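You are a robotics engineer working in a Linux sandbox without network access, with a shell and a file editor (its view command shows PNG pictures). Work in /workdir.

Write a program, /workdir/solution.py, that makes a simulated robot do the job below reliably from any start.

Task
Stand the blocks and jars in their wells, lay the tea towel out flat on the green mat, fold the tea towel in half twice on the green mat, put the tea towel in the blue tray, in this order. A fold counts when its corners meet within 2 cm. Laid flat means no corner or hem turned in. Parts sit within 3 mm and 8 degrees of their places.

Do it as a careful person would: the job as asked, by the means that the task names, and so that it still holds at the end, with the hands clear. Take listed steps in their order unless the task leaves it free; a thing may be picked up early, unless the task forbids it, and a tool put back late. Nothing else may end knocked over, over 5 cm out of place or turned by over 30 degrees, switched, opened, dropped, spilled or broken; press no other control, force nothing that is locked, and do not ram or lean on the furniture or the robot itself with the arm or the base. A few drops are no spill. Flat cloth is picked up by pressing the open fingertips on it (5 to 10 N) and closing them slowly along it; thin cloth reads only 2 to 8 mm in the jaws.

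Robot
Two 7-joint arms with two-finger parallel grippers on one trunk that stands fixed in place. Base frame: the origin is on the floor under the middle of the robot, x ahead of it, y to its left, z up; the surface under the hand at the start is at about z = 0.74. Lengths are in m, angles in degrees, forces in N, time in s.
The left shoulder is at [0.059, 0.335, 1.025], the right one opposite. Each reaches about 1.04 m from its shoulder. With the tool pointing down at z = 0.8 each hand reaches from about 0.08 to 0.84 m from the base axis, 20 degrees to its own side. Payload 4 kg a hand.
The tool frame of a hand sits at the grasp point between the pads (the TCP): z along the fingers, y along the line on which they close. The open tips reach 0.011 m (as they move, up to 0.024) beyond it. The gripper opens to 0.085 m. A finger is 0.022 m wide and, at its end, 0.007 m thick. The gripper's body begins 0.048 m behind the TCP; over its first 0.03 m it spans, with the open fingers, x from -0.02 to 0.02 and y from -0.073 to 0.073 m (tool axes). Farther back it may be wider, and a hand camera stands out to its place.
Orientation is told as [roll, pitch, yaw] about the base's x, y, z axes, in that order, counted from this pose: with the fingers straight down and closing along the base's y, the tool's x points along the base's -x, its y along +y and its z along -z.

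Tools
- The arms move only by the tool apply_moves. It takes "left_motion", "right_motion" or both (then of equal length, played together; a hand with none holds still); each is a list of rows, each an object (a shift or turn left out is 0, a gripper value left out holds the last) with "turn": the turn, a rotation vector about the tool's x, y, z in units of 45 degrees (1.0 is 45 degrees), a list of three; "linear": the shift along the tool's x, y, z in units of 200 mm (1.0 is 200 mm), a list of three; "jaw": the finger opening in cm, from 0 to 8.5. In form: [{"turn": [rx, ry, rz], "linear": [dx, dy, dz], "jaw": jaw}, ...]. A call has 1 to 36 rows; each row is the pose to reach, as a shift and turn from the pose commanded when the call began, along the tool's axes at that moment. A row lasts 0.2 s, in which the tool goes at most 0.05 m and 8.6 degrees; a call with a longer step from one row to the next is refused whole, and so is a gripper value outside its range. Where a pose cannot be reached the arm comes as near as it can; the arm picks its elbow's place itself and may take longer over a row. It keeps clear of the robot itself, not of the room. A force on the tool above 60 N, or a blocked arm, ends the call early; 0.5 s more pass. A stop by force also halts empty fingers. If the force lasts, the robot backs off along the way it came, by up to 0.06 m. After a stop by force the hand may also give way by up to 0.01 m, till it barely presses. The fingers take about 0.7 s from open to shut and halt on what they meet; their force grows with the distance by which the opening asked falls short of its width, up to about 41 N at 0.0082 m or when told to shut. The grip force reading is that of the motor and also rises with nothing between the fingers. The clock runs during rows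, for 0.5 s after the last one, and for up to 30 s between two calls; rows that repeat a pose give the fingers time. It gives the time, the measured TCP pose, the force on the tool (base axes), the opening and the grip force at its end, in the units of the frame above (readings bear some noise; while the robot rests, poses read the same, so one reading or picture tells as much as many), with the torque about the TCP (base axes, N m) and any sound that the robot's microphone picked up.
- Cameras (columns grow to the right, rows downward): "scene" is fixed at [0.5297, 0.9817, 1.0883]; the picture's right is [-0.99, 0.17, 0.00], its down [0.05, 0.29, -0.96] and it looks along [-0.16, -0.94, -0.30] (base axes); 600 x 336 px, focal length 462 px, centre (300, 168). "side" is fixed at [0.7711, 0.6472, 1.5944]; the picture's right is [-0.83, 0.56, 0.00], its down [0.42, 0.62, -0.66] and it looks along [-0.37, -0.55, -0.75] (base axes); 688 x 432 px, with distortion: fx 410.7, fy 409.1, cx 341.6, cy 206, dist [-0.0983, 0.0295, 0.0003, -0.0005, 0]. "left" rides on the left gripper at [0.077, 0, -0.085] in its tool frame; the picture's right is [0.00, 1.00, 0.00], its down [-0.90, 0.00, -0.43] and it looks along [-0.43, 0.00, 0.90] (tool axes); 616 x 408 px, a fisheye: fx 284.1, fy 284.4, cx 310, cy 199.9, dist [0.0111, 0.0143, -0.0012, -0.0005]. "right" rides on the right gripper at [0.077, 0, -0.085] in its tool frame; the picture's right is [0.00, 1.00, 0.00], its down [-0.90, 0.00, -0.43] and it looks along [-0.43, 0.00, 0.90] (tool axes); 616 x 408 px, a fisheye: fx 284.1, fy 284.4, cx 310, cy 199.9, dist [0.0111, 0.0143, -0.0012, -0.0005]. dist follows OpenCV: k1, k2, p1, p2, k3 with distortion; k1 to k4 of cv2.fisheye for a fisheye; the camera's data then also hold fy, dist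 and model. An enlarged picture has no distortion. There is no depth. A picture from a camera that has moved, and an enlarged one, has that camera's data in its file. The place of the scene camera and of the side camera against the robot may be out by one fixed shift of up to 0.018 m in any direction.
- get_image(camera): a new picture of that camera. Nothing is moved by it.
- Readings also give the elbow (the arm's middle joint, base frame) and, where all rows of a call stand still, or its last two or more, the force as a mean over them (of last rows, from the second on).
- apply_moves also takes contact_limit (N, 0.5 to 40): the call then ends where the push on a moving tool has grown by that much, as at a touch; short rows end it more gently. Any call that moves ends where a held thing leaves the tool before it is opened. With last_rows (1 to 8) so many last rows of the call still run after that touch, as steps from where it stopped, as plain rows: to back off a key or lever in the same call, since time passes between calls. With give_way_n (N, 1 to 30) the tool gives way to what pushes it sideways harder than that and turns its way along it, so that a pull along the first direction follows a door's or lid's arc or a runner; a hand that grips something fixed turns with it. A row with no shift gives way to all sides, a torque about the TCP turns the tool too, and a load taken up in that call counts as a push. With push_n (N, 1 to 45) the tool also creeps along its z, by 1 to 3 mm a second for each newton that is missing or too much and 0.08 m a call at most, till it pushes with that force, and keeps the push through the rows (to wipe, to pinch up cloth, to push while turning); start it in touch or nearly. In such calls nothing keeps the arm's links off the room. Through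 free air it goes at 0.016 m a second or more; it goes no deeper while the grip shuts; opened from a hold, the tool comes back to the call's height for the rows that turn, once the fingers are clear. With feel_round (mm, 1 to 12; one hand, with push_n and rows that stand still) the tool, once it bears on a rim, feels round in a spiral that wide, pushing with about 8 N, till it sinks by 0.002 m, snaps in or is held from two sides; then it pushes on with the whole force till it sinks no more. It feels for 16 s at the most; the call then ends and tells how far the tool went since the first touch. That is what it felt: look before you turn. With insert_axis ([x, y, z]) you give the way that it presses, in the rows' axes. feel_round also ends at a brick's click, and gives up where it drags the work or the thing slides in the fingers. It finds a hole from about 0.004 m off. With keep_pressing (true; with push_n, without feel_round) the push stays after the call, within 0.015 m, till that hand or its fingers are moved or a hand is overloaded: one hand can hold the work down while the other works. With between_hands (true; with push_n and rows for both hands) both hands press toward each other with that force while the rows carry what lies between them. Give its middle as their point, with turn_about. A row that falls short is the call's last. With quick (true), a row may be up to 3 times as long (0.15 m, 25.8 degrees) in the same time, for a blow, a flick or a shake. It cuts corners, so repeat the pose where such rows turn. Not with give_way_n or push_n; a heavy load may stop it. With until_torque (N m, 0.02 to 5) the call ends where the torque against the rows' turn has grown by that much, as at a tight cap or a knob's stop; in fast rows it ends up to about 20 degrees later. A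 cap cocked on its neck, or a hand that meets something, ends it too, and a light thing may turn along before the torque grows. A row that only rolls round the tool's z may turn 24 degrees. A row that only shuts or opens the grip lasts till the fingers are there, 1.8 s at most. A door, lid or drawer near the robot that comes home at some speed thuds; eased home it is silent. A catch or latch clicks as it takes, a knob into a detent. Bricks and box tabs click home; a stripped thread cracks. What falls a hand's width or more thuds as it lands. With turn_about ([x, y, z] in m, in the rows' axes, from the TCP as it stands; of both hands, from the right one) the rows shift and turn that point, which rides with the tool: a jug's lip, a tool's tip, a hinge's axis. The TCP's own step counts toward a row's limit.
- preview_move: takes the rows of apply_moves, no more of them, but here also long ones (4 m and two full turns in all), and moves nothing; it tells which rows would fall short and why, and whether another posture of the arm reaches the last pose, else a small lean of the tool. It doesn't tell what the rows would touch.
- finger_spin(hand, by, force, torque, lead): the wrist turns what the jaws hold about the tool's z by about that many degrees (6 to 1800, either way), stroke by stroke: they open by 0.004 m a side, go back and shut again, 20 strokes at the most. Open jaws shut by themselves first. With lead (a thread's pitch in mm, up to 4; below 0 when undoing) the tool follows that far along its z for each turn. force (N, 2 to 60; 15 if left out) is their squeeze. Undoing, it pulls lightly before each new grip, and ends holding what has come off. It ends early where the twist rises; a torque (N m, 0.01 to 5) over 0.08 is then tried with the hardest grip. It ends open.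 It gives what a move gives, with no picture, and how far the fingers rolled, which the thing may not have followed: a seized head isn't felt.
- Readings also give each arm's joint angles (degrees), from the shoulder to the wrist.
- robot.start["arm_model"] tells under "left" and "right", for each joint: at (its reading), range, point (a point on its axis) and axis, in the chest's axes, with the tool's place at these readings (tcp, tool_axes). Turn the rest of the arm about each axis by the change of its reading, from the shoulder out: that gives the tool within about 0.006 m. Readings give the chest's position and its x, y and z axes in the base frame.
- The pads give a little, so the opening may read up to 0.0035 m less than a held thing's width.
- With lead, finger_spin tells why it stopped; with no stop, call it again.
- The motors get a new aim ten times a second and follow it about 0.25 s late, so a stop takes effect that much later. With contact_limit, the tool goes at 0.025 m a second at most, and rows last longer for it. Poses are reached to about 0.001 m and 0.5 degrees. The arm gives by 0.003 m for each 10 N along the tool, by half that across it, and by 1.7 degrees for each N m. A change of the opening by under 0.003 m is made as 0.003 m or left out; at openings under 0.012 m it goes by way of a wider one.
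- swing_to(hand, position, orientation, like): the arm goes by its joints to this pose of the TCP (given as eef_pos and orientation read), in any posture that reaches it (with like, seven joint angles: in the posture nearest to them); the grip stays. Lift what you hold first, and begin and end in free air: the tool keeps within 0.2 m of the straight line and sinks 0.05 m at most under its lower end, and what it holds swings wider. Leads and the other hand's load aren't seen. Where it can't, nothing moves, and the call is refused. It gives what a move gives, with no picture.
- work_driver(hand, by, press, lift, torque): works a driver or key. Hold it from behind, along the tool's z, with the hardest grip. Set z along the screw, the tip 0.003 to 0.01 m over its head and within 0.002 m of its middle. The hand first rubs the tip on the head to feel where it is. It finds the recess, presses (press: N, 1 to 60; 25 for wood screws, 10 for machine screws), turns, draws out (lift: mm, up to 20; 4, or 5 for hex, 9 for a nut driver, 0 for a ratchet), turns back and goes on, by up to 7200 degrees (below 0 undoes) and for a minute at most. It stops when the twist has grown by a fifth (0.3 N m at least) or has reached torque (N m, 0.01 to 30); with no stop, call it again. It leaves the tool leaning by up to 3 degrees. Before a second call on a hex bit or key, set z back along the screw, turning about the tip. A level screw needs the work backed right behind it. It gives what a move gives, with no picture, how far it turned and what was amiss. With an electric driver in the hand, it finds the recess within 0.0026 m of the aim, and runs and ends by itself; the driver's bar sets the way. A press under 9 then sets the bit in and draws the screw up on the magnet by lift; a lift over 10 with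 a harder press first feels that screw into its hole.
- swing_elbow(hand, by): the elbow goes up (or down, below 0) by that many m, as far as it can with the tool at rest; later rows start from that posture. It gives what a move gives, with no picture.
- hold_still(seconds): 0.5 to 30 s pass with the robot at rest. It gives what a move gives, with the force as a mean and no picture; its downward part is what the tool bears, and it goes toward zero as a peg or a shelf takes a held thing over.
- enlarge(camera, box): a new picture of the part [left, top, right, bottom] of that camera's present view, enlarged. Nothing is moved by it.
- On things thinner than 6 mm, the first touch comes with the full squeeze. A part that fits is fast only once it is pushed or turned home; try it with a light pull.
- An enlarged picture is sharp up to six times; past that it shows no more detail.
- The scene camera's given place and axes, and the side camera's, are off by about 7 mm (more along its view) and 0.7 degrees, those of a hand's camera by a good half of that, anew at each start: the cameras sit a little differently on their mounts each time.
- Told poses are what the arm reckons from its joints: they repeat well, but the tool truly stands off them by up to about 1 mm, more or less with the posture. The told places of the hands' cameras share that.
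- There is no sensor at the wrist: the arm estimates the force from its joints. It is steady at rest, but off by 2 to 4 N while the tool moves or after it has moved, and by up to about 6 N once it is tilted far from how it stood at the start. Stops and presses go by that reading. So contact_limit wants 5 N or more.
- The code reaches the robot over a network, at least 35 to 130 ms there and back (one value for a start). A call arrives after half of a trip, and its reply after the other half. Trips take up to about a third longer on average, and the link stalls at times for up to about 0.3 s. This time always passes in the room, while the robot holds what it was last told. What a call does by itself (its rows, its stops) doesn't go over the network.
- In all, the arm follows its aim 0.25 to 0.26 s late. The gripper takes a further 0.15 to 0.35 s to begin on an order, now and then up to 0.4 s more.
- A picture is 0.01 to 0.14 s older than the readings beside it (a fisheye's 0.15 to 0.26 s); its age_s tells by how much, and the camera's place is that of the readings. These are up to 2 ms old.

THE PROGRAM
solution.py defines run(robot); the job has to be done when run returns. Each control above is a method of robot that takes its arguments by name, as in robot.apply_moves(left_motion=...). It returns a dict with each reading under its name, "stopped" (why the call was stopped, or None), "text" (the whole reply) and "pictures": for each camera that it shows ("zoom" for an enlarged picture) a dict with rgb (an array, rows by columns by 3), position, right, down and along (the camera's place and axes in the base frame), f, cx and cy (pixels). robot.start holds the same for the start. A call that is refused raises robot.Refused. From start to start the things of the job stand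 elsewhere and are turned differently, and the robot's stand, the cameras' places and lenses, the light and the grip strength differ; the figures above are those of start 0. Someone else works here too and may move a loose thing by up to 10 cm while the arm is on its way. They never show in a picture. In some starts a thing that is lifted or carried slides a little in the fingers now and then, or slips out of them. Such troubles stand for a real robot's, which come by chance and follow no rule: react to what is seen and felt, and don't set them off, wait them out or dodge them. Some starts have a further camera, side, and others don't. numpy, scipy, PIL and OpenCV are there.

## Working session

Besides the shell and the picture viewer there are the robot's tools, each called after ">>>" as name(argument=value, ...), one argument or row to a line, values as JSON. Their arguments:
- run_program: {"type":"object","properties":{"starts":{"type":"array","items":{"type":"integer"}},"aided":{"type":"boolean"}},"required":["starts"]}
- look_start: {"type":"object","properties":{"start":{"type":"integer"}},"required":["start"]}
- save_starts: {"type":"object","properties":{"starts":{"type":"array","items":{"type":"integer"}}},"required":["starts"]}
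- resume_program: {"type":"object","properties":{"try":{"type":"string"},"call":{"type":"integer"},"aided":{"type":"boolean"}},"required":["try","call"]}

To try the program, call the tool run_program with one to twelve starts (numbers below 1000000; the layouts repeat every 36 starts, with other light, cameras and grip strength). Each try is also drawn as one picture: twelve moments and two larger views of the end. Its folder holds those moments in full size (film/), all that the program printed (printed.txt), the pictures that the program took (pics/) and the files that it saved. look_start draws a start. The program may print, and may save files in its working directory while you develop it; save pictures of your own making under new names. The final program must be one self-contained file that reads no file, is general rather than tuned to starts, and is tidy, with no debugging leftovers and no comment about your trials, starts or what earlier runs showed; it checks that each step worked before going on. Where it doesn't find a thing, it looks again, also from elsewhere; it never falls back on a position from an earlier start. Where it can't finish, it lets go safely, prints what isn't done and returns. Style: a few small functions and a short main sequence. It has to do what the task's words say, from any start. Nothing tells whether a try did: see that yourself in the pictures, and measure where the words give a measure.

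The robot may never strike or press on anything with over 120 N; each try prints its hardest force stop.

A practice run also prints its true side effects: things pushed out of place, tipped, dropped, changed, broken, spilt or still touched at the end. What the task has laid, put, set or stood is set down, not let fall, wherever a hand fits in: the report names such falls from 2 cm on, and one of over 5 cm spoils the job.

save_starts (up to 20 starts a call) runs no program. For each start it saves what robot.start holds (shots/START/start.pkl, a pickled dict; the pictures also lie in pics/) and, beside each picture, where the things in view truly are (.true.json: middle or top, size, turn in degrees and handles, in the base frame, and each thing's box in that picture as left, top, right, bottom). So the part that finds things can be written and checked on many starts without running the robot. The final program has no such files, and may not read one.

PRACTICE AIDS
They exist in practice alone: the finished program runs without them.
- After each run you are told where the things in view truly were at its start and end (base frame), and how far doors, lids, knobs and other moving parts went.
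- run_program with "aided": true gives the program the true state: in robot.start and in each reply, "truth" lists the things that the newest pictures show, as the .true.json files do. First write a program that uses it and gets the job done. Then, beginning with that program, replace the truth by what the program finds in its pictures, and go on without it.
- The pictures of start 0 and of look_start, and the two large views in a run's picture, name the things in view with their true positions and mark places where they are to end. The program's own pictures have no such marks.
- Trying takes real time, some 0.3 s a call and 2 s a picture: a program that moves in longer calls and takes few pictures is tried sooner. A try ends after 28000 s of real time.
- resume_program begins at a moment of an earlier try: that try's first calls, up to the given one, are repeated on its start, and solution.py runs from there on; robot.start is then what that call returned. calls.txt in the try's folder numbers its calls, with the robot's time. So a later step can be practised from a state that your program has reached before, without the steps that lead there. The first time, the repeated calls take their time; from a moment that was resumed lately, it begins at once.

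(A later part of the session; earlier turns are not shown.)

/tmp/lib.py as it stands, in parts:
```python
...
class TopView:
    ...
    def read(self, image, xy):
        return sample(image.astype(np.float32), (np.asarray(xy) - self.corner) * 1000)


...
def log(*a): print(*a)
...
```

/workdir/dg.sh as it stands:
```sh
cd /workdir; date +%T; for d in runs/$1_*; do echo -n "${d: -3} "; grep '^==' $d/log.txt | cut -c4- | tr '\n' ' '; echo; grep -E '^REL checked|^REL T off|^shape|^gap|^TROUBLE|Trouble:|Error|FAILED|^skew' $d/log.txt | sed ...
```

>>> run_program(
  starts=[157,173,146,168,184,201,202,196,206,183,210,194],
  aided=true,
)

```text
start 157: the program ran to its end; ended at 1476 s after 684 calls; force stops 0; side effects: none; picture: runs/073_start157/film.png
truly, at the start (base frame, m): round printing block middle [0.468, 0.435, 0.769], turned -90.0 degrees; square printing block middle [0.378, 0.557, 0.769], turned -70.0 degrees; oblong printing block middle [0.473, 0.495, 0.769], turned -82.0 degrees; three-sided printing block middle [0.357, 0.422, 0.769], turned 108.0 degrees; six-sided printing block middle [0.45, 0.583, 0.769], turned 59.0 degrees; ink jar middle [0.418, 0.495, 0.77], turned -90.0 degrees; ink jar middle [0.365, 0.495, 0.77], turned -90.0 degrees; tea towel middle [0.472, 0.168, 0.759], its own corners [[0.498, 0.028, 0.741], [0.531, 0.187, 0.741], [0.402, 0.264, 0.741], [0.405, 0.152, 0.741]], 26% lying open; green mat top [0.503, 0.12, 0.74], turned -90.0 degrees; linen tray top [0.436, -0.293, 0.744], turned -87.0 degrees; printing set board middle [0.513, 0.495, 0.748], turned -90.0 degrees; printing block holder middle [0.598, 0.495, 0.758], turned -90.0 degrees
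truly, at the end (base frame, m): round printing block middle [0.55, 0.548, 0.775], turned -79.0 degrees; square printing block middle [0.55, 0.496, 0.775], turned -90.0 degrees; oblong printing block middle [0.556, 0.443, 0.775], turned -90.0 degrees; three-sided printing block middle [0.592, 0.536, 0.775], turned 150.0 degrees; six-sided printing block middle [0.6, 0.488, 0.775], turned 30.0 degrees; ink jar middle [0.648, 0.525, 0.776], turned -104.0 degrees; ink jar middle [0.648, 0.461, 0.776], turned -105.0 degrees; tea towel middle [0.396, -0.003, 0.747], its own corners [[0.353, 0.085, 0.752], [0.282, 0.099, 0.742], [0.334, 0.107, 0.742], [0.33, 0.098, 0.741]], 28% lying open; green mat top [0.503, 0.12, 0.74], turned -90.0 degrees; linen tray top [0.436, -0.293, 0.744], turned -87.0 degrees; printing set board middle [0.513, 0.495, 0.748], turned -90.0 degrees; blue tray middle [0.436, -0.293, 0.755], turned -87.0 degrees; printing block holder middle [0.598, 0.496, 0.758], turned -90.0 degrees; purple t-shirt middle [0.51, -0.78, 0.762], its own corners (two of the hem, then the upper outer ends) [[0.46, -0.803, 0.743], [0.514, -0.774, 0.742], [0.543, -0.842, 0.741], [0.466, -0.665, 0.741]], the middle of its top edge [0.556, -0.745, 0.742], 22% lying open
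Trying again: the round block does not go into its well.
Trying again: the corners of a fold do not meet.

start 173: the program ran to its end; ended at 1362 s after 629 calls; force stops 0; side effects: none; picture: runs/073_start173/film.png
truly, at the start (base frame, m): round printing block middle [0.518, 0.435, 0.769], turned -90.0 degrees; square printing block middle [0.376, 0.544, 0.765], turned -20.0 degrees; oblong printing block middle [0.513, 0.543, 0.769], turned 30.0 degrees; three-sided printing block middle [0.425, 0.404, 0.769], turned -152.0 degrees; six-sided printing block middle [0.459, 0.547, 0.769], turned 63.0 degrees; ink jar middle [0.43, 0.625, 0.752], turned -1.0 degrees; ink jar middle [0.415, 0.495, 0.77], turned -90.0 degrees; tea towel middle [0.61, 0.122, 0.761], its own corners [[0.632, -0.011, 0.741], [0.678, 0.134, 0.741], [0.537, 0.196, 0.741], [0.602, 0.039, 0.784]], 25% lying open; green mat top [0.553, 0.12, 0.74], turned -90.0 degrees; linen tray top [0.479, -0.332, 0.744], turned -90.0 degrees; printing set board middle [0.563, 0.495, 0.748], turned -90.0 degrees; printing block holder middle [0.648, 0.495, 0.758], turned -90.0 degrees
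truly, at the end (base frame, m): round printing block middle [0.6, 0.547, 0.775], turned -78.0 degrees; square printing block middle [0.6, 0.495, 0.775], turned -91.0 degrees; oblong printing block middle [0.607, 0.444, 0.775], turned 90.0 degrees; three-sided printing block middle [0.653, 0.54, 0.775], turned -90.0 degrees; six-sided printing block middle [0.651, 0.488, 0.775], turned 30.0 degrees; ink jar middle [0.699, 0.46, 0.776], turned -57.0 degrees; ink jar middle [0.699, 0.524, 0.776], turned -106.0 degrees; tea towel middle [0.545, -0.016, 0.743], its own corners [[0.386, 0.093, 0.743], [0.399, 0.096, 0.745], [0.71, 0.086, 0.742], [0.691, 0.08, 0.741]], 50% lying open; green mat top [0.553, 0.12, 0.74], turned -90.0 degrees; linen tray top [0.479, -0.332, 0.744], turned -90.0 degrees; blue tray middle [0.479, -0.332, 0.755], turned -90.0 degrees; printing set board middle [0.563, 0.495, 0.748], turned -90.0 degrees; printing block holder middle [0.649, 0.495, 0.758], turned -90.0 degrees; purple t-shirt middle [0.56, -0.78, 0.762], its own corners (two of the hem, then the upper outer ends) [[0.509, -0.803, 0.743], [0.564, -0.774, 0.742], [0.592, -0.842, 0.741], [0.516, -0.665, 0.741]], the middle of its top edge [0.605, -0.745, 0.742], 22% lying open
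Trying again: the corners of a fold do not meet.
Trying again: the arm did not arrive (stopped in row 3 (left hand): the held thing left the tool; the commanded pose is now the measured one).

start 146: the program ran to its end; ended at 1994 s after 890 calls; force stops 0; side effects: none; picture: runs/073_start146/film.png
truly, at the start (base frame, m): round printing block middle [0.525, 0.304, 0.769], turned 104.0 degrees; square printing block middle [0.399, 0.502, 0.766], turned -121.0 degrees; oblong printing block middle [0.523, 0.395, 0.769], turned -82.0 degrees; three-sided printing block middle [0.452, 0.338, 0.769], turned 39.0 degrees; six-sided printing block middle [0.492, 0.505, 0.765], turned -72.0 degrees; ink jar middle [0.546, 0.44, 0.77], turned -177.0 degrees; ink jar middle [0.415, 0.395, 0.77], turned -90.0 degrees; tea towel middle [0.536, 0.034, 0.762], its own corners [[0.577, -0.088, 0.741], [0.58, 0.077, 0.741], [0.445, 0.108, 0.741], [0.5, -0.067, 0.741]], 23% lying open; green mat top [0.553, 0.02, 0.74], turned -90.0 degrees; linen tray top [0.486, -0.36, 0.744], turned -94.0 degrees; printing set board middle [0.563, 0.395, 0.748], turned -90.0 degrees; printing block holder middle [0.648, 0.395, 0.758], turned -90.0 degrees
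truly, at the end (base frame, m): round printing block middle [0.6, 0.447, 0.775], turned 124.0 degrees; square printing block middle [0.6, 0.395, 0.775], turned 179.0 degrees; oblong printing block middle [0.605, 0.343, 0.775], turned -90.0 degrees; three-sided printing block middle [0.641, 0.446, 0.775], turned 31.0 degrees; six-sided printing block middle [0.649, 0.387, 0.775], turned -90.0 degrees; ink jar middle [0.698, 0.426, 0.776], turned -176.0 degrees; ink jar middle [0.698, 0.359, 0.776], turned -95.0 degrees; tea towel middle [0.545, 0.034, 0.743], its own corners [[0.388, -0.189, 0.742], [0.399, 0.265, 0.741], [0.695, 0.205, 0.741], [0.648, -0.138, 0.741]], 88% lying open; green mat top [0.553, 0.02, 0.74], turned -90.0 degrees; linen tray top [0.486, -0.366, 0.744], turned -93.0 degrees; blue tray middle [0.486, -0.366, 0.755], turned -93.0 degrees; printing set board middle [0.563, 0.395, 0.748], turned -90.0 degrees; printing block holder middle [0.648, 0.395, 0.758], turned -90.0 degrees
Trying again: the ink jar has moved.
Trying again: a part is not where it was seen.
Trying again: the corners of a fold do not meet.
Trying again: the towel does not hang out.

start 168: the program ran to its end; ended at 868 s after 412 calls; force stops 0; side effects: none; picture: runs/073_start168/film.png
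truly, at the start (base frame, m): round printing block middle [0.41, 0.315, 0.769], turned -2.0 degrees; square printing block middle [0.329, 0.479, 0.769], turned -110.0 degrees; oblong printing block middle [0.429, 0.386, 0.769], turned 52.0 degrees; three-sided printing block middle [0.332, 0.342, 0.769], turned -40.0 degrees; six-sided printing block middle [0.392, 0.477, 0.769], turned -164.0 degrees; ink jar middle [0.368, 0.395, 0.77], turned -90.0 degrees; ink jar middle [0.315, 0.395, 0.77], turned -90.0 degrees; tea towel middle [0.462, 0.071, 0.76], its own corners [[0.507, -0.053, 0.741], [0.529, 0.08, 0.742], [0.367, 0.16, 0.741], [0.391, -0.005, 0.741]], 23% lying open; green mat top [0.453, 0.02, 0.74], turned -90.0 degrees; linen tray top [0.391, -0.378, 0.744], turned -95.0 degrees; printing block holder middle [0.548, 0.395, 0.758], turned -90.0 degrees; printing set board middle [0.463, 0.395, 0.748], turned -90.0 degrees; blue tray middle [0.391, -0.378, 0.755], turned -95.0 degrees
truly, at the end (base frame, m): round printing block middle [0.5, 0.447, 0.775], turned 11.0 degrees; square printing block middle [0.5, 0.395, 0.775], turned -90.0 degrees; oblong printing block middle [0.506, 0.343, 0.775], turned 90.0 degrees; three-sided printing block middle [0.551, 0.44, 0.775], turned -91.0 degrees; six-sided printing block middle [0.549, 0.387, 0.775], turned 150.0 degrees; ink jar middle [0.599, 0.424, 0.776], turned -98.0 degrees; ink jar middle [0.597, 0.359, 0.776], turned -101.0 degrees; tea towel middle [0.397, -0.375, 0.749], its own corners [[0.342, -0.265, 0.759], [0.328, -0.263, 0.754], [0.328, -0.264, 0.749], [0.339, -0.255, 0.745]], 26% lying open; green mat top [0.453, 0.02, 0.74], turned -90.0 degrees; linen tray top [0.391, -0.378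, 0.744], turned -95.0 degrees; printing set board middle [0.463, 0.395, 0.748], turned -90.0 degrees; printing block holder middle [0.548, 0.395, 0.758], turned -90.0 degrees; blue tray middle [0.391, -0.378, 0.755], turned -95.0 degrees
Trying again: the three-sided block does not go into its well.

start 184: the program ran to its end; ended at 1698 s after 795 calls; force stops 0; side effects: none; picture: runs/073_start184/film.png
truly, at the start (base frame, m): round printing block middle [0.394, 0.331, 0.769], turned -90.0 degrees; square printing block middle [0.242, 0.48, 0.769], turned -112.0 degrees; oblong printing block middle [0.373, 0.395, 0.769], turned -82.0 degrees; three-sided printing block middle [0.273, 0.334, 0.769], turned -85.0 degrees; six-sided printing block middle [0.386, 0.456, 0.769], turned -7.0 degrees; ink jar middle [0.348, 0.268, 0.752], turned -177.0 degrees; ink jar middle [0.324, 0.442, 0.77], turned 127.0 degrees; tea towel middle [0.469, 0.083, 0.76], its own corners [[0.474, -0.05, 0.741], [0.528, 0.093, 0.742], [0.4, 0.171, 0.741], [0.475, 0.005, 0.781]], 23% lying open; green mat top [0.403, 0.02, 0.74], turned -90.0 degrees; linen tray top [0.345, -0.342, 0.744], turned -94.0 degrees; printing set board middle [0.413, 0.395, 0.748], turned -90.0 degrees; printing block holder middle [0.498, 0.395, 0.758], turned -90.0 degrees
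truly, at the end (base frame, m): round printing block middle [0.45, 0.447, 0.775], turned -56.0 degrees; square printing block middle [0.451, 0.394, 0.775], turned -180.0 degrees; oblong printing block middle [0.456, 0.342, 0.775], turned -90.0 degrees; three-sided printing block middle [0.502, 0.44, 0.775], turned -91.0 degrees; six-sided printing block middle [0.501, 0.386, 0.775], turned -30.0 degrees; ink jar middle [0.549, 0.359, 0.776], turned -172.0 degrees; ink jar middle [0.549, 0.425, 0.776], turned 119.0 degrees; tea towel middle [0.32, -0.025, 0.744], its own corners [[0.246, 0.061, 0.752], [0.232, 0.089, 0.744], [0.237, 0.088, 0.741], [0.241, 0.062, 0.741]], 28% lying open; green mat top [0.403, 0.02, 0.74], turned -90.0 degrees; linen tray top [0.345, -0.342, 0.744], turned -94.0 degrees; blue tray middle [0.345, -0.342, 0.755], turned -94.0 degrees; printing block holder middle [0.498, 0.395, 0.758], turned -90.0 degrees; printing set board middle [0.413, 0.395, 0.748], turned -90.0 degrees
Trying again: the round block does not go into its well.
Trying again: the ink jar has moved.
Trying again: a part is not where it was seen.
Trying again: the right hand has no cloth.
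Trying again: the corners of a fold do not meet.
Trying again: the towel does not hang out.
Trying again: the towel does not hang out.

start 201: the program ran to its end; ended at 945 s after 439 calls; force stops 0; side effects: none; picture: runs/073_start201/film.png
truly, at the start (base frame, m): round printing block middle [0.568, 0.485, 0.769], turned -90.0 degrees; square printing block middle [0.512, 0.585, 0.769], turned 87.0 degrees; oblong printing block middle [0.573, 0.545, 0.769], turned -82.0 degrees; three-sided printing block middle [0.461, 0.44, 0.767], turned -54.0 degrees; six-sided printing block middle [0.575, 0.593, 0.769], turned 27.0 degrees; ink jar middle [0.495, 0.662, 0.752], turned -2.0 degrees; ink jar middle [0.45, 0.551, 0.77], turned 56.0 degrees; tea towel middle [0.679, 0.187, 0.76], its own corners [[0.734, 0.057, 0.741], [0.743, 0.191, 0.742], [0.584, 0.252, 0.741], [0.664, 0.104, 0.785]], 23% lying open; green mat top [0.603, 0.17, 0.74], turned -90.0 degrees; linen tray top [0.533, -0.201, 0.744], turned -90.0 degrees; blue tray middle [0.533, -0.201, 0.755], turned -90.0 degrees; printing set board middle [0.613, 0.545, 0.748], turned -90.0 degrees; printing block holder middle [0.698, 0.545, 0.758], turned -90.0 degrees
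truly, at the end (base frame, m): round printing block middle [0.65, 0.598, 0.775], turned -79.0 degrees; square printing block middle [0.65, 0.546, 0.775], turned 90.0 degrees; oblong printing block middle [0.656, 0.493, 0.775], turned -90.0 degrees; three-sided printing block middle [0.702, 0.591, 0.775], turned -90.0 degrees; six-sided printing block middle [0.7, 0.538, 0.775], turned 30.0 degrees; ink jar middle [0.749, 0.511, 0.776], turned -37.0 degrees; ink jar middle [0.748, 0.575, 0.776], turned 52.0 degrees; tea towel middle [0.542, -0.186, 0.748], its own corners [[0.47, -0.081, 0.757], [0.461, -0.079, 0.752], [0.461, -0.082, 0.746], [0.473, -0.077, 0.745]], 26% lying open; green mat top [0.603, 0.17, 0.74], turned -90.0 degrees; linen tray top [0.533, -0.202, 0.744], turned -90.0 degrees; printing set board middle [0.613, 0.545, 0.748], turned -90.0 degrees; blue tray middle [0.533, -0.202, 0.755], turned -90.0 degrees; printing block holder middle [0.698, 0.546, 0.758], turned -90.0 degrees
Trying again: the round block does not go into its well.

start 202: the program ran to its end; ended at 1519 s after 717 calls; force stops 0; side effects: none; picture: runs/073_start202/film.png
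truly, at the start (base frame, m): round printing block middle [0.568, 0.335, 0.769], turned -90.0 degrees; square printing block middle [0.516, 0.38, 0.769], turned -60.0 degrees; oblong printing block middle [0.573, 0.395, 0.769], turned -82.0 degrees; three-sided printing block middle [0.449, 0.316, 0.769], turned 36.0 degrees; six-sided printing block middle [0.584, 0.504, 0.765], turned -136.0 degrees; ink jar middle [0.572, 0.436, 0.77], turned 118.0 degrees; ink jar middle [0.465, 0.395, 0.77], turned -90.0 degrees; tea towel middle [0.67, 0.123, 0.76], its own corners [[0.652, -0.009, 0.741], [0.728, 0.104, 0.742], [0.623, 0.227, 0.741], [0.599, 0.096, 0.741]], 24% lying open; green mat top [0.603, 0.02, 0.74], turned -90.0 degrees; linen tray top [0.535, -0.434, 0.744], turned -86.0 degrees; printing set board middle [0.613, 0.395, 0.748], turned -90.0 degrees; printing block holder middle [0.698, 0.395, 0.758], turned -90.0 degrees; blue tray middle [0.535, -0.434, 0.755], turned -86.0 degrees
truly, at the end (base frame, m): round printing block middle [0.651, 0.448, 0.775], turned -101.0 degrees; square printing block middle [0.652, 0.396, 0.775], turned -91.0 degrees; oblong printing block middle [0.656, 0.344, 0.775], turned -90.0 degrees; three-sided printing block middle [0.694, 0.446, 0.775], turned 30.0 degrees; six-sided printing block middle [0.701, 0.388, 0.775], turned -150.0 degrees; ink jar middle [0.75, 0.426, 0.776], turned 111.0 degrees; ink jar middle [0.75, 0.36, 0.776], turned -84.0 degrees; tea towel middle [0.593, -0.021, 0.742], its own corners [[0.761, 0.084, 0.741], [0.736, 0.094, 0.742], [0.42, 0.074, 0.744], [0.443, 0.093, 0.741]], 52% lying open; green mat top [0.603, 0.02, 0.74], turned -90.0 degrees; linen tray top [0.535, -0.434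, 0.744], turned -86.0 degrees; blue tray middle [0.535, -0.434, 0.755], turned -86.0 degrees; printing set board middle [0.614, 0.395, 0.748], turned -90.0 degrees; printing block holder middle [0.699, 0.395, 0.758], turned -90.0 degrees
Trying again: the round block does not go into its well.
Trying again: the round block does not go into its well.
Trying again: the round block does not go into its well.
Trying again: the round block does not go into its well.
Trying again: the round block does not go into its well.
Trying again: the round block does not go into its well.
Trying again: the round block does not go into its well.
Trying again: the arm did not arrive (fell short).

start 196: the program ran to its end; ended at 948 s after 446 calls; force stops 0; side effects: none; picture: runs/073_start196/film.png
truly, at the start (base frame, m): round printing block middle [0.475, 0.491, 0.769], turned -81.0 degrees; square printing block middle [0.403, 0.628, 0.769], turned -108.0 degrees; oblong printing block middle [0.348, 0.457, 0.769], turned -177.0 degrees; three-sided printing block middle [0.422, 0.412, 0.757], turned 19.0 degrees; six-sided printing block middle [0.463, 0.654, 0.764], turned 179.0 degrees; ink jar middle [0.418, 0.545, 0.77], turned -90.0 degrees; ink jar middle [0.374, 0.554, 0.77], turned -52.0 degrees; tea towel middle [0.507, 0.167, 0.76], its own corners [[0.562, 0.039, 0.741], [0.575, 0.169, 0.742], [0.415, 0.23, 0.741], [0.438, 0.101, 0.743]], 27% lying open; green mat top [0.503, 0.17, 0.74], turned -90.0 degrees; linen tray top [0.437, -0.28, 0.744], turned -94.0 degrees; printing set board middle [0.513, 0.545, 0.748], turned -90.0 degrees; printing block holder middle [0.598, 0.545, 0.758], turned -90.0 degrees
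truly, at the end (base frame, m): round printing block middle [0.55, 0.597, 0.775], turned -79.0 degrees; square printing block middle [0.551, 0.545, 0.775], turned -90.0 degrees; oblong printing block middle [0.557, 0.493, 0.775], turned 90.0 degrees; three-sided printing block middle [0.592, 0.586, 0.775], turned 150.0 degrees; six-sided printing block middle [0.6, 0.537, 0.775], turned 150.0 degrees; ink jar middle [0.649, 0.576, 0.776], turned -98.0 degrees; ink jar middle [0.649, 0.511, 0.776], turned -68.0 degrees; tea towel middle [0.443, -0.272, 0.748], its own corners [[0.374, -0.169, 0.755], [0.363, -0.162, 0.75], [0.364, -0.166, 0.747], [0.375, -0.165, 0.745]], 25% lying open; green mat top [0.503, 0.17, 0.74], turned -90.0 degrees; linen tray top [0.437, -0.28, 0.744], turned -94.0 degrees; printing set board middle [0.513, 0.545, 0.748], turned -90.0 degrees; printing block holder middle [0.598, 0.545, 0.758], turned -90.0 degrees; blue tray middle [0.437, -0.28, 0.755], turned -94.0 degrees
Trying again: the round block does not go into its well.

start 206: the program ran to its end; ended at 1793 s after 839 calls; force stops 0; side effects: none; picture: runs/073_start206/film.png
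truly, at the start (base frame, m): round printing block middle [0.524, 0.454, 0.769], turned -62.0 degrees; square printing block middle [0.396, 0.605, 0.769], turned -177.0 degrees; oblong printing block middle [0.382, 0.453, 0.767], turned -59.0 degrees; three-sided printing block middle [0.457, 0.456, 0.769], turned -119.0 degrees; six-sided printing block middle [0.513, 0.607, 0.769], turned -78.0 degrees; ink jar middle [0.468, 0.545, 0.77], turned -90.0 degrees; ink jar middle [0.352, 0.519, 0.752], turned 86.0 degrees; tea towel middle [0.62, 0.198, 0.761], its own corners [[0.67, 0.061, 0.741], [0.679, 0.222, 0.741], [0.539, 0.269, 0.741], [0.627, 0.149, 0.796]], 23% lying open; green mat top [0.553, 0.17, 0.74], turned -90.0 degrees; linen tray top [0.484, -0.229, 0.744], turned -86.0 degrees; printing set board middle [0.563, 0.545, 0.748], turned -90.0 degrees; printing block holder middle [0.648, 0.545, 0.758], turned -90.0 degrees; blue tray middle [0.484, -0.229, 0.755], turned -86.0 degrees
truly, at the end (base frame, m): round printing block middle [0.601, 0.597, 0.775], turned -56.0 degrees; square printing block middle [0.6, 0.546, 0.775], turned 180.0 degrees; oblong printing block middle [0.605, 0.493, 0.775], turned -90.0 degrees; three-sided printing block middle [0.651, 0.591, 0.775], turned -90.0 degrees; six-sided printing block middle [0.65, 0.538, 0.775], turned -90.0 degrees; ink jar middle [0.698, 0.576, 0.776], turned -102.0 degrees; ink jar middle [0.698, 0.511, 0.776], turned -58.0 degrees; tea towel middle [0.47, 0.159, 0.744], its own corners [[0.539, -0.084, 0.741], [0.63, 0.323, 0.741], [0.378, 0.386, 0.741], [0.493, 0.001, 0.743]], 71% lying open; green mat top [0.553, 0.17, 0.74], turned -90.0 degrees; linen tray top [0.484, -0.229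, 0.744], turned -86.0 degrees; printing set board middle [0.563, 0.545, 0.748], turned -90.0 degrees; blue tray middle [0.484, -0.229, 0.755], turned -86.0 degrees; printing block holder middle [0.648, 0.545, 0.758], turned -90.0 degrees; purple t-shirt middle [0.56, -0.73, 0.762], its own corners (two of the hem, then the upper outer ends) [[0.509, -0.753, 0.743], [0.564, -0.724, 0.742], [0.592, -0.792, 0.741], [0.516, -0.615, 0.741]], the middle of its top edge [0.605, -0.695, 0.742], 22% lying open
Trying again: the round block does not go into its well.
Trying again: the right hand has no cloth.
Trying again: the right hand has no cloth.
Trying again: the towel does not lie folded in the tray.

start 183: the program ran to its end; ended at 908 s after 458 calls; force stops 0; side effects: none; picture: runs/073_start183/film.png
truly, at the start (base frame, m): round printing block middle [0.373, 0.353, 0.769], turned 171.0 degrees; square printing block middle [0.318, 0.538, 0.769], turned -166.0 degrees; oblong printing block middle [0.373, 0.445, 0.769], turned -82.0 degrees; three-sided printing block middle [0.282, 0.392, 0.769], turned -40.0 degrees; six-sided printing block middle [0.386, 0.538, 0.769], turned -64.0 degrees; ink jar middle [0.318, 0.445, 0.77], turned -90.0 degrees; ink jar middle [0.265, 0.445, 0.77], turned -90.0 degrees; tea towel middle [0.449, 0.057, 0.759], its own corners [[0.467, -0.078, 0.741], [0.512, 0.065, 0.741], [0.387, 0.152, 0.741], [0.38, -0.001, 0.743]], 26% lying open; green mat top [0.403, 0.07, 0.74], turned -90.0 degrees; linen tray top [0.343, -0.33, 0.744], turned -87.0 degrees; printing block holder middle [0.498, 0.445, 0.758], turned -90.0 degrees; printing set board middle [0.413, 0.445, 0.748], turned -90.0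 degrees
truly, at the end (base frame, m): round printing block middle [0.45, 0.498, 0.775], turned -169.0 degrees; square printing block middle [0.45, 0.446, 0.775], turned -180.0 degrees; oblong printing block middle [0.457, 0.393, 0.775], turned -90.0 degrees; three-sided printing block middle [0.501, 0.492, 0.775], turned -90.0 degrees; six-sided printing block middle [0.501, 0.438, 0.775], turned -90.0 degrees; ink jar middle [0.549, 0.475, 0.776], turned -102.0 degrees; ink jar middle [0.549, 0.412, 0.776], turned -96.0 degrees; tea towel middle [0.354, -0.329, 0.749], its own corners [[0.368, -0.233, 0.75], [0.268, -0.224, 0.75], [0.267, -0.226, 0.747], [0.279, -0.222, 0.745]], 26% lying open; green mat top [0.403, 0.07, 0.74], turned -90.0 degrees; linen tray top [0.343, -0.33, 0.744], turned -87.0 degrees; printing block holder middle [0.498, 0.446, 0.758], turned -90.0 degrees; printing set board middle [0.413, 0.445, 0.748], turned -90.0 degrees; blue tray middle [0.343, -0.33, 0.755], turned -87.0 degrees

start 210: the program ran to its end; ended at 1672 s after 760 calls; force stops 3, the hardest at 78 N; side effects: linen tray was pushed out of place; picture: runs/073_start210/film.png
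truly, at the start (base frame, m): round printing block middle [0.418, 0.385, 0.769], turned -90.0 degrees; square printing block middle [0.357, 0.517, 0.769], turned 141.0 degrees; oblong printing block middle [0.423, 0.445, 0.769], turned -82.0 degrees; three-sided printing block middle [0.355, 0.38, 0.769], turned -73.0 degrees; six-sided printing block middle [0.432, 0.531, 0.769], turned -44.0 degrees; ink jar middle [0.368, 0.445, 0.77], turned -90.0 degrees; ink jar middle [0.295, 0.468, 0.77], turned -106.0 degrees; tea towel middle [0.406, 0.059, 0.763], its own corners [[0.438, -0.071, 0.741], [0.463, 0.083, 0.741], [0.325, 0.146, 0.741], [0.418, -0.031, 0.755]], 22% lying open; green mat top [0.453, 0.07, 0.74], turned -90.0 degrees; linen tray top [0.387, -0.308, 0.744], turned -92.0 degrees; printing block holder middle [0.548, 0.445, 0.758], turned -90.0 degrees; printing set board middle [0.463, 0.445, 0.748], turned -90.0 degrees; blue tray middle [0.387, -0.308, 0.755], turned -92.0 degrees
truly, at the end (base frame, m): round printing block middle [0.5, 0.497, 0.775], turned -80.0 degrees; square printing block middle [0.5, 0.445, 0.775], turned 89.0 degrees; oblong printing block middle [0.506, 0.394, 0.775], turned -90.0 degrees; three-sided printing block middle [0.552, 0.49, 0.775], turned -90.0 degrees; six-sided printing block middle [0.55, 0.436, 0.775], turned -91.0 degrees; ink jar middle [0.599, 0.41, 0.776], turned -112.0 degrees; ink jar middle [0.599, 0.475, 0.776], turned -109.0 degrees; tea towel middle [0.615, 0.151, 0.756], its own corners [[0.68, 0.02, 0.741], [0.461, 0.219, 0.746], [0.563, 0.073, 0.797], [0.659, 0.179, 0.741]], 32% lying open; green mat top [0.453, 0.07, 0.74], turned -90.0 degrees; linen tray top [0.55, 0.174,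 0.747], turned -1.0 degrees; printing set board middle [0.463, 0.445, 0.748], turned -90.0 degrees; printing block holder middle [0.548, 0.445, 0.758], turned -90.0 degrees; blue tray middle [0.55, 0.174, 0.758], turned -1.0 degrees
Trying again: the arm did not arrive (stopped in row 16 (left hand): the held thing left the tool; the commanded pose is now the measured one).
Trying again: the towel does not lie folded in the tray.
Trying again: the arm did not arrive (stopped in row 1 (right hand): the held thing left the tool; the commanded pose is now the measured one).
Trying again: the left hand has no cloth.
Trying again: the arm did not arrive (stopped in row 2 (right hand): the force on the tool passed its limit at 78 N (the readings are from after the stop); the commanded pose is now the measured one).
Trying again: the arm did not arrive (stopped in row 4 (right hand): the held thing left the tool; the commanded pose is now the measured one).
Trying again: the arm did not arrive (stopped in row 2 (right hand): the force on the tool passed its limit at 77 N (the readings are from after the stop); the commanded pose is now the measured one).
Trying again: the arm did not arrive (fell short).
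Trying again: the arm did not arrive (stopped in row 4 (right hand): the held thing left the tool; the commanded pose is now the measured one).
Trying again: the arm did not arrive (stopped in row 1 (right hand): the force on the tool passed its limit at 74 N (the readings are from after the stop); the commanded pose is now the measured one).
Trying again: the towel does not hang out.
Trying again: the arm did not arrive (stopped in row 4 (right hand): the held thing left the tool; the commanded pose is now the measured one).
Trying again: the arm did not arrive (stopped in row 4 (left hand): the held thing left the tool; the commanded pose is now the measured one).

start 194: the program ran to its end; ended at 1199 s after 574 calls; force stops 0; side effects: none; picture: runs/073_start194/film.png
truly, at the start (base frame, m): round printing block middle [0.423, 0.314, 0.769], turned 28.0 degrees; square printing block middle [0.328, 0.481, 0.766], turned 59.0 degrees; oblong printing block middle [0.473, 0.395, 0.769], turned -82.0 degrees; three-sided printing block middle [0.352, 0.309, 0.769], turned -16.0 degrees; six-sided printing block middle [0.44, 0.486, 0.769], turned -167.0 degrees; ink jar middle [0.418, 0.395, 0.77], turned -90.0 degrees; ink jar middle [0.364, 0.355, 0.77], turned -179.0 degrees; tea towel middle [0.572, 0.043, 0.761], its own corners [[0.609, -0.079, 0.741], [0.633, 0.046, 0.742], [0.479, 0.11, 0.741], [0.534, -0.009, 0.745]], 21% lying open; green mat top [0.503, 0.02, 0.74], turned -90.0 degrees; linen tray top [0.431, -0.384, 0.744], turned -88.0 degrees; printing block holder middle [0.598, 0.395, 0.758], turned -90.0 degrees; printing set board middle [0.513, 0.395, 0.748], turned -90.0 degrees
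truly, at the end (base frame, m): round printing block middle [0.55, 0.448, 0.775], turned -33.0 degrees; square printing block middle [0.551, 0.396, 0.775], turned 0.0 degrees; oblong printing block middle [0.556, 0.344, 0.775], turned -90.0 degrees; three-sided printing block middle [0.593, 0.446, 0.775], turned 30.0 degrees; six-sided printing block middle [0.6, 0.388, 0.775], turned 150.0 degrees; ink jar middle [0.649, 0.424, 0.776], turned -102.0 degrees; ink jar middle [0.648, 0.359, 0.776], turned 177.0 degrees; tea towel middle [0.492, -0.013, 0.743], its own corners [[0.333, 0.095, 0.741], [0.334, 0.099, 0.742], [0.653, 0.096, 0.744], [0.648, 0.092, 0.743]], 50% lying open; green mat top [0.503, 0.02, 0.74], turned -90.0 degrees; linen tray top [0.431, -0.384, 0.744], turned -88.0 degrees; blue tray middle [0.431, -0.384, 0.755], turned -88.0 degrees; printing set board middle [0.513, 0.395, 0.748], turned -90.0 degrees; printing block holder middle [0.598, 0.395, 0.758], turned -90.0 degrees
Trying again: a part is not where it was seen.
Trying again: the left hand has no cloth.
Trying again: the towel does not lie flat.
```

```bash
bash /workdir/dg.sh 073
```

```text
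06:29:37
146 PARTS pull pull pull slide slide lay slide None FLAT mishap pull pull lay lay lay pull lay lay lay pull lay lay lay pull lay 
   TROUBLE the ink jar has moved
   TROUBLE a part is not where it was seen
   checked [[168 -16 9] [142 18 0] [-175 6 1] [-134 -9 0]] at [553 91] spread 344 shape [11 29] [11 7 18 27] 1
   TROUBLE the corners of a fold do not meet
   TROUBLE the towel does not hang out
   TROUBLE the towel does not lie flat
   <run_path>.Trouble: the towel does not lie flat
157 PARTS pull slide slide slide None FLAT FOLD1 pull pull pull pull pull pull None FLAT FOLD1 
   TROUBLE the round block does not go into its well
   checked [[156 0 0] [159 -16 2] [-155 9 6] [-160 6 0]] at [504 102] spread 320 shape [6.9 6.6] [1 10 5 4] 1 skew -0.2
   checked [[8 6 6] [-10 -10 7] [5 4 6] [-4 0 0]] at [342 108] spread 24 shape [14 9] [11 4 7 13] 1 gap [3.6 19.5]
   TROUBLE the corners of a fold do not meet
   checked [[153 -2 0] [157 6 3] [-153 0 16] [-158 -4 0]] at [491 105] spread 315 shape [7.2 10] [7 1 3 5] 1 skew 0.4
   checked [[28 -12 11] [-43 2 1] [9 10 1] [5 1 0]] at [325 97] spread 73 shape [31 7] [23 33 14 12] 1.1
   TROUBLE the corners of a fold do not meet
   <run_path>.Trouble: the corners of a fold do not meet
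168 PARTS pull lay lay slide slide None FLAT FOLD1 FOLD2 DONE 
   TROUBLE the three-sided block does not go into its well
   checked [[162 -4 4] [156 2 6] [-162 2 2] [-155 0 0]] at [478 94] spread 324 shape [5 18] [2 3 6 9] 1 skew 0
   checked [[12 -3 16] [-5 3 12] [-6 1 4] [-1 -2 0]] at [318 94] spread 22 shape [12 8] [7 9 7 2] 1 gap [5.6 15.2]
   T off [[8 -3 18] [-6 -1 13] [-6 -2 8] [5 7 4]] at [334 -262] spread 17 shape [16.5 7.7] [2 22 5 8] 1 gap [7.3 12.7]
 [1.0, 0.0]  [0.0, 0.0] 
173 PARTS pull slide None FLAT pull pull lay lay mishap pull pull pull lay slide None FLAT 
   checked [[177 -7 1] [139 17 2] [-176 -10 2] [-140 1 1]] at [537 90] spread 353 shape [7.5 37] [17 21 20 25] 1
   TROUBLE the corners of a fold do not meet
   TROUBLE the arm did not arrive (stopped in row 3 (left hand): the held thing left the tool; the commanded pose is now th
   checked [[-160 4 2] [-148 7 4] [164 -3 1] [144 -9 0]] at [546 89] spread 324 shape [5.4 13.3] [8 20 8 11] 1
   TROUBLE the corners of a fold do not meet
   <run_path>.Trouble: the corners of a fold do not meet
183 PARTS pull slide slide slide None FLAT FOLD1 FOLD2 DONE 
   checked [[160 -4 1] [155 2 0] [-163 3 1] [-152 -2 0]] at [426 96] spread 323 shape [9.1 13.7] [2 5 7 5] 1
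   checked [[160 -7 1] [155 1 0] [-163 5 1] [-152 0 0]] at [428 93] spread 323 shape [10.1 10.5] [2 7 6 5] 1
   checked [[160 -8 1] [156 0 0] [-163 7 1] [-152 1 0]] at [429 92] spread 323 shape [8.6 10] [1 8 5 4] 1 skew -0.3
   checked [[72 -22 5] [-26 12 6] [-28 8 1] [-18 2 0]] at [288 94] spread 104 shape [12 10.5] [6 12 8 3] 1 gap [13.1 2.3]
   T off [[72 -7 9] [-28 2 9] [-28 0 6] [-16 4 4]] at [296 -226] spread 101 shape [12.9 2] [6 6 13 6] 1 gap [1.4 1.8]
 [-1.0, -1.0]  [0.0, 0.0] 
184 PARTS mishap pull pull slide slide None FLAT FOLD1 mishap mishap pull pull lay slide slide slide None FLAT FOLD1 
   TROUBLE the round block does not go into its well
   TROUBLE the ink jar has moved
   TROUBLE a part is not where it was seen
   TROUBLE the right hand has no cloth
   checked [[-162 -2 0] [-154 2 0] [159 0 5] [156 0 0]] at [421 96] spread 321 shape [6.1 11] [1 2 7 10] 1
   checked [[-159 1 0] [-151 5 0] [156 -1 8] [154 -4 0]] at [421 92] spread 315 shape [6.8 3] [1 5 9 9] 1 skew -0.3
   checked [[0 -2 0] [8 3 0] [-12 -3 1] [6 1 11]] at [258 96] spread 21 shape [19 8.9] [9 7 8 16] 1 gap [1.8 18.9]
   TROUBLE the corners of a fold do not meet
   TROUBLE the towel does not hang out
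   TROUBLE the towel does not hang out
   checked [[159 -1 1] [158 13 3] [-159 7 2] [-157 -20 0]] at [416 83] spread 318 shape [7.6 10.5] [7 11 9 5] 1 skew 0
   checked [[7 -14 11] [-7 14 3] [-2 13 0] [2 -13 0]] at [239 75] spread 32 shape [15.2 16] [6 15 9 9] 1.1 gap [23.1 15.6]
   TROUBLE the corners of a fold do not meet
   <run_path>.Trouble: the corners of a fold do not meet
194 PARTS pull mishap lay lay slide slide wipe slide lay pull pull lay lay slide slide slide None FLAT 
   TROUBLE a part is not where it was seen
   TROUBLE the left hand has no cloth
   TROUBLE the towel does not lie flat
   checked [[-159 0 0] [-158 4 1] [161 0 3] [156 -4 2]] at [492 96] spread 320 shape [5.7 8.1] [15 16 3 5] 1
   TROUBLE the corners of a fold do not meet
   <run_path>.Trouble: the corners of a fold do not meet
196 PARTS pull slide slide wipe slide None FLAT FOLD1 FOLD2 DONE 
   TROUBLE the round block does not go into its well
   checked [[161 -4 0] [155 5 0] [-162 3 4] [-154 -4 1]] at [497 128] spread 323 shape [4 13] [2 5 8 4] 1 skew 0
   checked [[6 -1 11] [-7 5 5] [-4 2 2] [5 -5 0]] at [334 132] spread 16 shape [14 6] [6 11 8 3] 1 gap [5.2 12.3]
   T off [[5 -4 14] [-6 4 9] [-5 0 6] [6 0 4]] at [369 -166] spread 14 shape [14.9 3.1] [11 15 7 4] 1 gap [7.7 11.9]
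 [1.0, -0.0]  [1.0, -0.0] 
201 PARTS pull lay slide slide slide None FLAT FOLD1 FOLD2 DONE 
   TROUBLE the round block does not go into its well
   checked [[155 4 0] [149 10 1] [-163 2 0] [-140 -14 0]] at [603 186] spread 318 shape [4.3 12] [10 8 2 6] 1 skew 0.2
   checked [[0 4 22] [-8 9 19] [-8 3 1] [16 -16 0]] at [441 187] spread 40 shape [12.3 8.9] [7 10 5 1] 1 gap [3.6 9.4]
   T off [[4 -1 16] [-5 1 11] [-5 -2 5] [7 3 4]] at [466 -80] spread 14 shape [14.9 3.5] [3 9 11 5] 1 gap [2.6 9.4]
 [1.0, -1.0]  [2.0, -1.0] 
202 PARTS pull lay lay slide None FLAT FOLD1 pull slide slide None FLAT 
   TROUBLE the round block does not go into its well
   TROUBLE the round block does not go into its well
   TROUBLE the round block does not go into its well
   TROUBLE the round block does not go into its well
   TROUBLE the round block does not go into its well
   TROUBLE the round block does not go into its well
   TROUBLE the round block does not go into its well
   checked [[162 -6 4] [153 2 1] [-165 2 4] [-151 2 0]] at [600 94] spread 327 shape [4 13.2] [1 4 9 4] 1
   checked [[161 -25 1] [152 -16 2] [-162 21 4] [-150 19 0]] at [666 102] spread 326 shape [4.6 11.4] [2 8 10 4] 1
   TROUBLE the arm did not arrive (fell short)
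   checked [[171 -2 0] [146 8 1] [-170 -12 3] [-147 7 0]] at [590 86] spread 341 shape [4.6 27.1] [18 19 8 11] 1
   TROUBLE the corners of a fold do not meet
   <run_path>.Trouble: the corners of a fold do not meet
206 PARTS mishap mishap pull lay lay slide None FLAT FOLD1 FOLD2 pull pull slide slide wipe slide lay lay slide slide wipe slide lay pull pull pull 
   TROUBLE the round block does not go into its well
   TROUBLE the right hand has no cloth
   TROUBLE the right hand has no cloth
   checked [[-160 -1 0] [-158 1 3] [160 4 1] [158 -3 0]] at [546 171] spread 320 shape [7 11.6] [9 2 3 3] 1 skew 0.7
   checked [[1 2 0] [3 5 1] [-8 -8 15] [4 0 16]] at [389 173] spread 22 shape [8.8 9.3] [9 8 4 12] 1 gap [2.6 13.3]
   T off [[4 8 4] [4 6 6] [-6 -2 17] [0 -12 12]] at [408 -114] spread 22 shape [6.6 4.4] [4 8 8 6] 1 gap [17.2 9.2]
   TROUBLE the towel does not lie folded in the tray
   TROUBLE the towel does not lie flat
   <run_path>.Trouble: the towel does not lie flat
 [0.0, -0.0]  [0.0, -0.0] 
210 PARTS mishap pull lay None FLAT FOLD1 FOLD2 mishap mishap pull lay lay lay mishap mishap mishap pull mishap mishap mishap mishap mishap mishap 
   TROUBLE the arm did not arrive (stopped in row 16 (left hand): the held thing left the tool; the commanded pose is now t
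   checked [[-159 2 1] [-154 1 0] [156 -4 0] [157 2 1]] at [471 96] spread 316 shape [7.8 10] [2 3 7 5] 1 skew -0.1
   checked [[-7 -1 2] [-3 -2 0] [15 -3 21] [-5 5 6]] at [318 99] spread 29 shape [8.9 7.6] [3 8 5 3] 1 gap [3 8.6]
   T off [[4 11 36] [32 9 55] [-18 -19 20] [-20 0 11]] at [336 -179] spread 69
   TROUBLE the towel does not lie folded in the tray
   TROUBLE the arm did not arrive (stopped in row 1 (right hand): the held thing left the tool; the commanded pose is now t
   TROUBLE the left hand has no cloth
   TROUBLE the arm did not arrive (stopped in row 2 (right hand): the force on the tool passed its limit at 78 N (the readi
   TROUBLE the arm did not arrive (stopped in row 4 (right hand): the held thing left the tool; the commanded pose is now t
   TROUBLE the arm did not arrive (stopped in row 2 (right hand): the force on the tool passed its limit at 77 N (the readi
   TROUBLE the arm did not arrive (fell short)
   TROUBLE the arm did not arrive (stopped in row 4 (right hand): the held thing left the tool; the commanded pose is now t
   TROUBLE the arm did not arrive (stopped in row 1 (right hand): the force on the tool passed its limit at 74 N (the readi
   TROUBLE the towel does not hang out
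   TROUBLE the arm did not arrive (stopped in row 4 (right hand): the held thing left the tool; the commanded pose is now t
   TROUBLE the arm did not arrive (stopped in row 4 (left hand): the held thing left the tool; the commanded pose is now th
   TROUBLE the towel does not lie flat
   <run_path>.Trouble: the towel does not lie flat
 [-1.0, -2.0]  [0.0, 1.0] 
```

```bash
cd /workdir; cat > /tmp/f1.py <<'E'
import re,glob,sys,numpy as np
np.set_printoptions(precision=0,suppress=True,linewidth=200)
def arr(s): return np.array(eval(s.replace(' ',',')),float)
for d in sorted(sum([glob.glob('/workdir/runs/%s_*'%r) for r in sys.argv[1:]],[])):
    L=open(d+'/log.txt').read().split('\n')
    for i,l in enumerate(L):
        if l!='== FLAT': continue
        c=arr(re.search(r'TOWEL (\[\[.*?\]\])',[x for x in L[:i] if x.startswith('TOWEL')][-1]).group(1))[:,:2]
        hems=[x for x in L[:i] if x.startswith('SEE')][-1].split('hems')[1]
        two=[x for x in L[i:i+30] if re.match(r'# \d+ mv.* l \[.*\| r \[',x)]
        H=lambda x:[arr(m)*1000 for m in re.findall(r' [lr] (\[.*?\])',x)]
        W=lambda x:[round(float(m)*1000,1) for m in re.findall(r' w(\S+)',x)]
        res=[x for x in L[i:] if x.startswith('TOWEL')]
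        if not res: continue
        r=arr(re.search(r'TOWEL (\[\[.*?\]\])',res[0]).group(1))[:,:2]
        pairs=sorted([(0,1),(3,2)],key=lambda p:-c[list(p),0].mean())
        out=[]
        for k,p in enumerate(pairs):
            a,b=sorted(p,key=lambda j:-c[j,1]); m=(c[a]+c[b])/2; u=(c[a]-c[b])/np.linalg.norm(c[a]-c[b])
            h=H(two[1])[k][:2]; h2=H(two[2])[k][:2]
            out.append('%s len %3.0f off %+5.1f in %2.0f w%4.1f -> d %+4.0f %+4.0f'%('FN'[k],np.linalg.norm(c[a]-c[b]),(h-m)@u,abs((h-m)@[u[1],-u[0]]),W(two[3])[k],*(r[a]-r[b])))
        print(d[-12:].replace('_start',' '),'x%.0f'%c[:,0].mean(),'c0:%+d%+d'%tuple(np.sign(c[0]-c.mean(0))),' | '.join(out),hems)
E
python3 /tmp/f1.py 065 073
```

```text
065 145 x424 c0:+1-1 F len 449 off  -1.8 in 20 w 2.3 -> d   -7   +5 | N len 456 off  +1.1 in  9 w 2.3 -> d   -8   +4  [(2, 457), (7, 449)] 
065 146 x554 c0:-1+1 F len 451 off  +1.2 in 18 w 2.5 -> d   -3   +6 | N len 454 off  +3.3 in  7 w 2.5 -> d   -2   +3  [(8, 456), (2, 452)] 
065 148 x410 c0:+1-1 F len 451 off  +2.3 in 16 w 2.3 -> d   -2   +6 | N len 451 off  +1.2 in 11 w 2.3 -> d   -1   +5  [(0, 454), (9, 452)] 
065 161 x420 c0:+1-1 F len 452 off  -1.5 in 16 w 2.3 -> d   -6   +5 | N len 457 off  +0.8 in 12 w 2.3 -> d   -7   +5  [(1, 457), (5, 454)] 
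065 162 x499 c0:+1-1 F len 456 off  +0.7 in 17 w 2.3 -> d   -8   +6 | N len 456 off  +1.3 in 11 w 2.3 -> d   -7   +2  [(2, 458), (8, 455)] 
065 165 x612 c0:+1-1 F len 452 off  -0.6 in 18 w 2.5 -> d   +0   +9 | N len 447 off  +1.7 in  8 w 2.5 -> d  -10   +7  [(4, 450), (8, 453)] 
065 168 x464 c0:+1-1 F len 451 off  +1.4 in 17 w 2.5 -> d   -4  +10 | N len 453 off  +1.7 in 11 w 2.5 -> d  -16  +17  [(2, 454), (7, 452)] 
065 171 x448 c0:-1-1 F len 454 off  +1.8 in 14 w 2.4 -> d   +3   +3 | N len 451 off  +1.5 in 17 w 2.4 -> d   +7   +5  [(10, 450), (2, 453)] 
065 173 x556 c0:+1-1 F len 451 off  +2.2 in 22 w 2.8 -> d   -5   -3 | N len 456 off  +0.9 in  7 w 2.5 -> d   -5   +4  [(2, 456), (8, 449)] 
065 175 x501 c0:+1-1 F len 455 off  +2.6 in 11 w 2.3 -> d   +2  -14 | N len 450 off  +1.2 in 16 w 2.3 -> d   +9   +2  [(2, 451), (7, 454)] 
065 179 x418 c0:+1-1 F len 451 off  -1.6 in 19 w 2.3 -> d  -10  +10 | N len 457 off  +1.4 in 11 w 2.3 -> d  -11   +3  [(1, 456), (8, 451)] 
073 146 x556 c0:+1-1 F len 453 off  -1.5 in 20 w 2.0 -> d  -26  +34 | N len 456 off  -0.8 in  8 w 2.5 -> d  -41  +15  [(2, 455), (7, 451)] 
073 157 x504 c0:+1-1 F len 457 off  -0.1 in 12 w 2.3 -> d   +3  -16 | N len 451 off  +0.0 in 15 w 2.3 -> d   +5   +3  [(1, 452), (10, 455)] 
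073 157 x492 c0:+1-1 F len 449 off  +1.4 in  6 w 2.3 -> d   +4   +8 | N len 452 off  +3.3 in 13 w 2.3 -> d   +5   +4  [(4, 453), (8, 451)] 
073 168 x461 c0:+1-1 F len 451 off  -1.2 in 18 w 2.5 -> d   -6   +6 | N len 453 off  -1.8 in 11 w 2.5 -> d   -7   +2  [(1, 455), (8, 451)] 
073 173 x556 c0:+1-1 F len 451 off  -1.7 in 21 w 1.9 -> d  -38  +24 | N len 456 off  -0.2 in  8 w 2.5 -> d  -36  -11  [(1, 455), (8, 448)] 
073 173 x539 c0:-1-1 F len 449 off  -3.1 in 15 w 1.9 -> d  +19   +6 | N len 451 off  -0.4 in 10 w 2.8 -> d  +13   +3  [(8, 449), (4, 449)] 
073 183 x418 c0:+1-1 F len 456 off  -0.8 in 16 w 2.3 -> d   -5   +6 | N len 452 off  +0.9 in 10 w 2.3 -> d  -11   +5  [(1, 454), (9, 455)] 
073 184 x403 c0:-1-1 F len 453 off  +0.3 in 11 w 2.3 -> d   +3   +0 | N len 452 off  -0.7 in 16 w 2.3 -> d   +8   +4  [(7, 454), (3, 455)] 
073 184 x414 c0:+1-1 F len 455 off  -2.4 in 18 w 2.3 -> d   -1  +14 | N len 449 off  -3.0 in 10 w 1.9 -> d   -2  +27  [(3, 452), (7, 454)] 
073 194 x494 c0:-1-1 F len 449 off  -4.6 in  7 w 2.3 -> d   +5   +4 | N len 456 off  +0.3 in 13 w 2.3 -> d   +1   +4  [(8, 455), (6, 454)] 
073 196 x512 c0:+1-1 F len 454 off  -1.7 in 18 w 2.4 -> d   -6   +9 | N len 451 off  -0.4 in 12 w 2.4 -> d   -8   +7  [(2, 450), (9, 452)] 
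073 201 x612 c0:+1-1 F len 454 off  -4.5 in 19 w 2.3 -> d   -6   +6 | N len 451 off  -0.2 in  8 w 2.9 -> d  -23  +16  [(2, 451), (9, 453)] 
073 202 x600 c0:+1-1 F len 455 off  -0.8 in 19 w 2.3 -> d   -9   +9 | N len 449 off  -1.6 in 10 w 2.3 -> d  -14   +1  [(2, 453), (7, 453)] 
073 202 x598 c0:+1-1 F len 456 off  -0.8 in 15 w 2.3 -> d  -25  +10 | N len 446 off  +2.8 in 16 w 2.3 -> d  -23  -19  [(5, 447), (6, 454)] 
073 206 x561 c0:-1-1 F len 450 off  -0.3 in 20 w 2.4 -> d   +2   +7 | N len 456 off  -0.8 in 10 w 2.4 -> d   +2   +2  [(7, 454), (3, 449)] 
073 210 x446 c0:-1+1 F len 451 off  -2.5 in  2 w 2.9 -> d   +1   +6 | N len 455 off  +2.8 in 14 w 2.4 -> d   -5   +1  [(8, 454), (5, 453)] 
```

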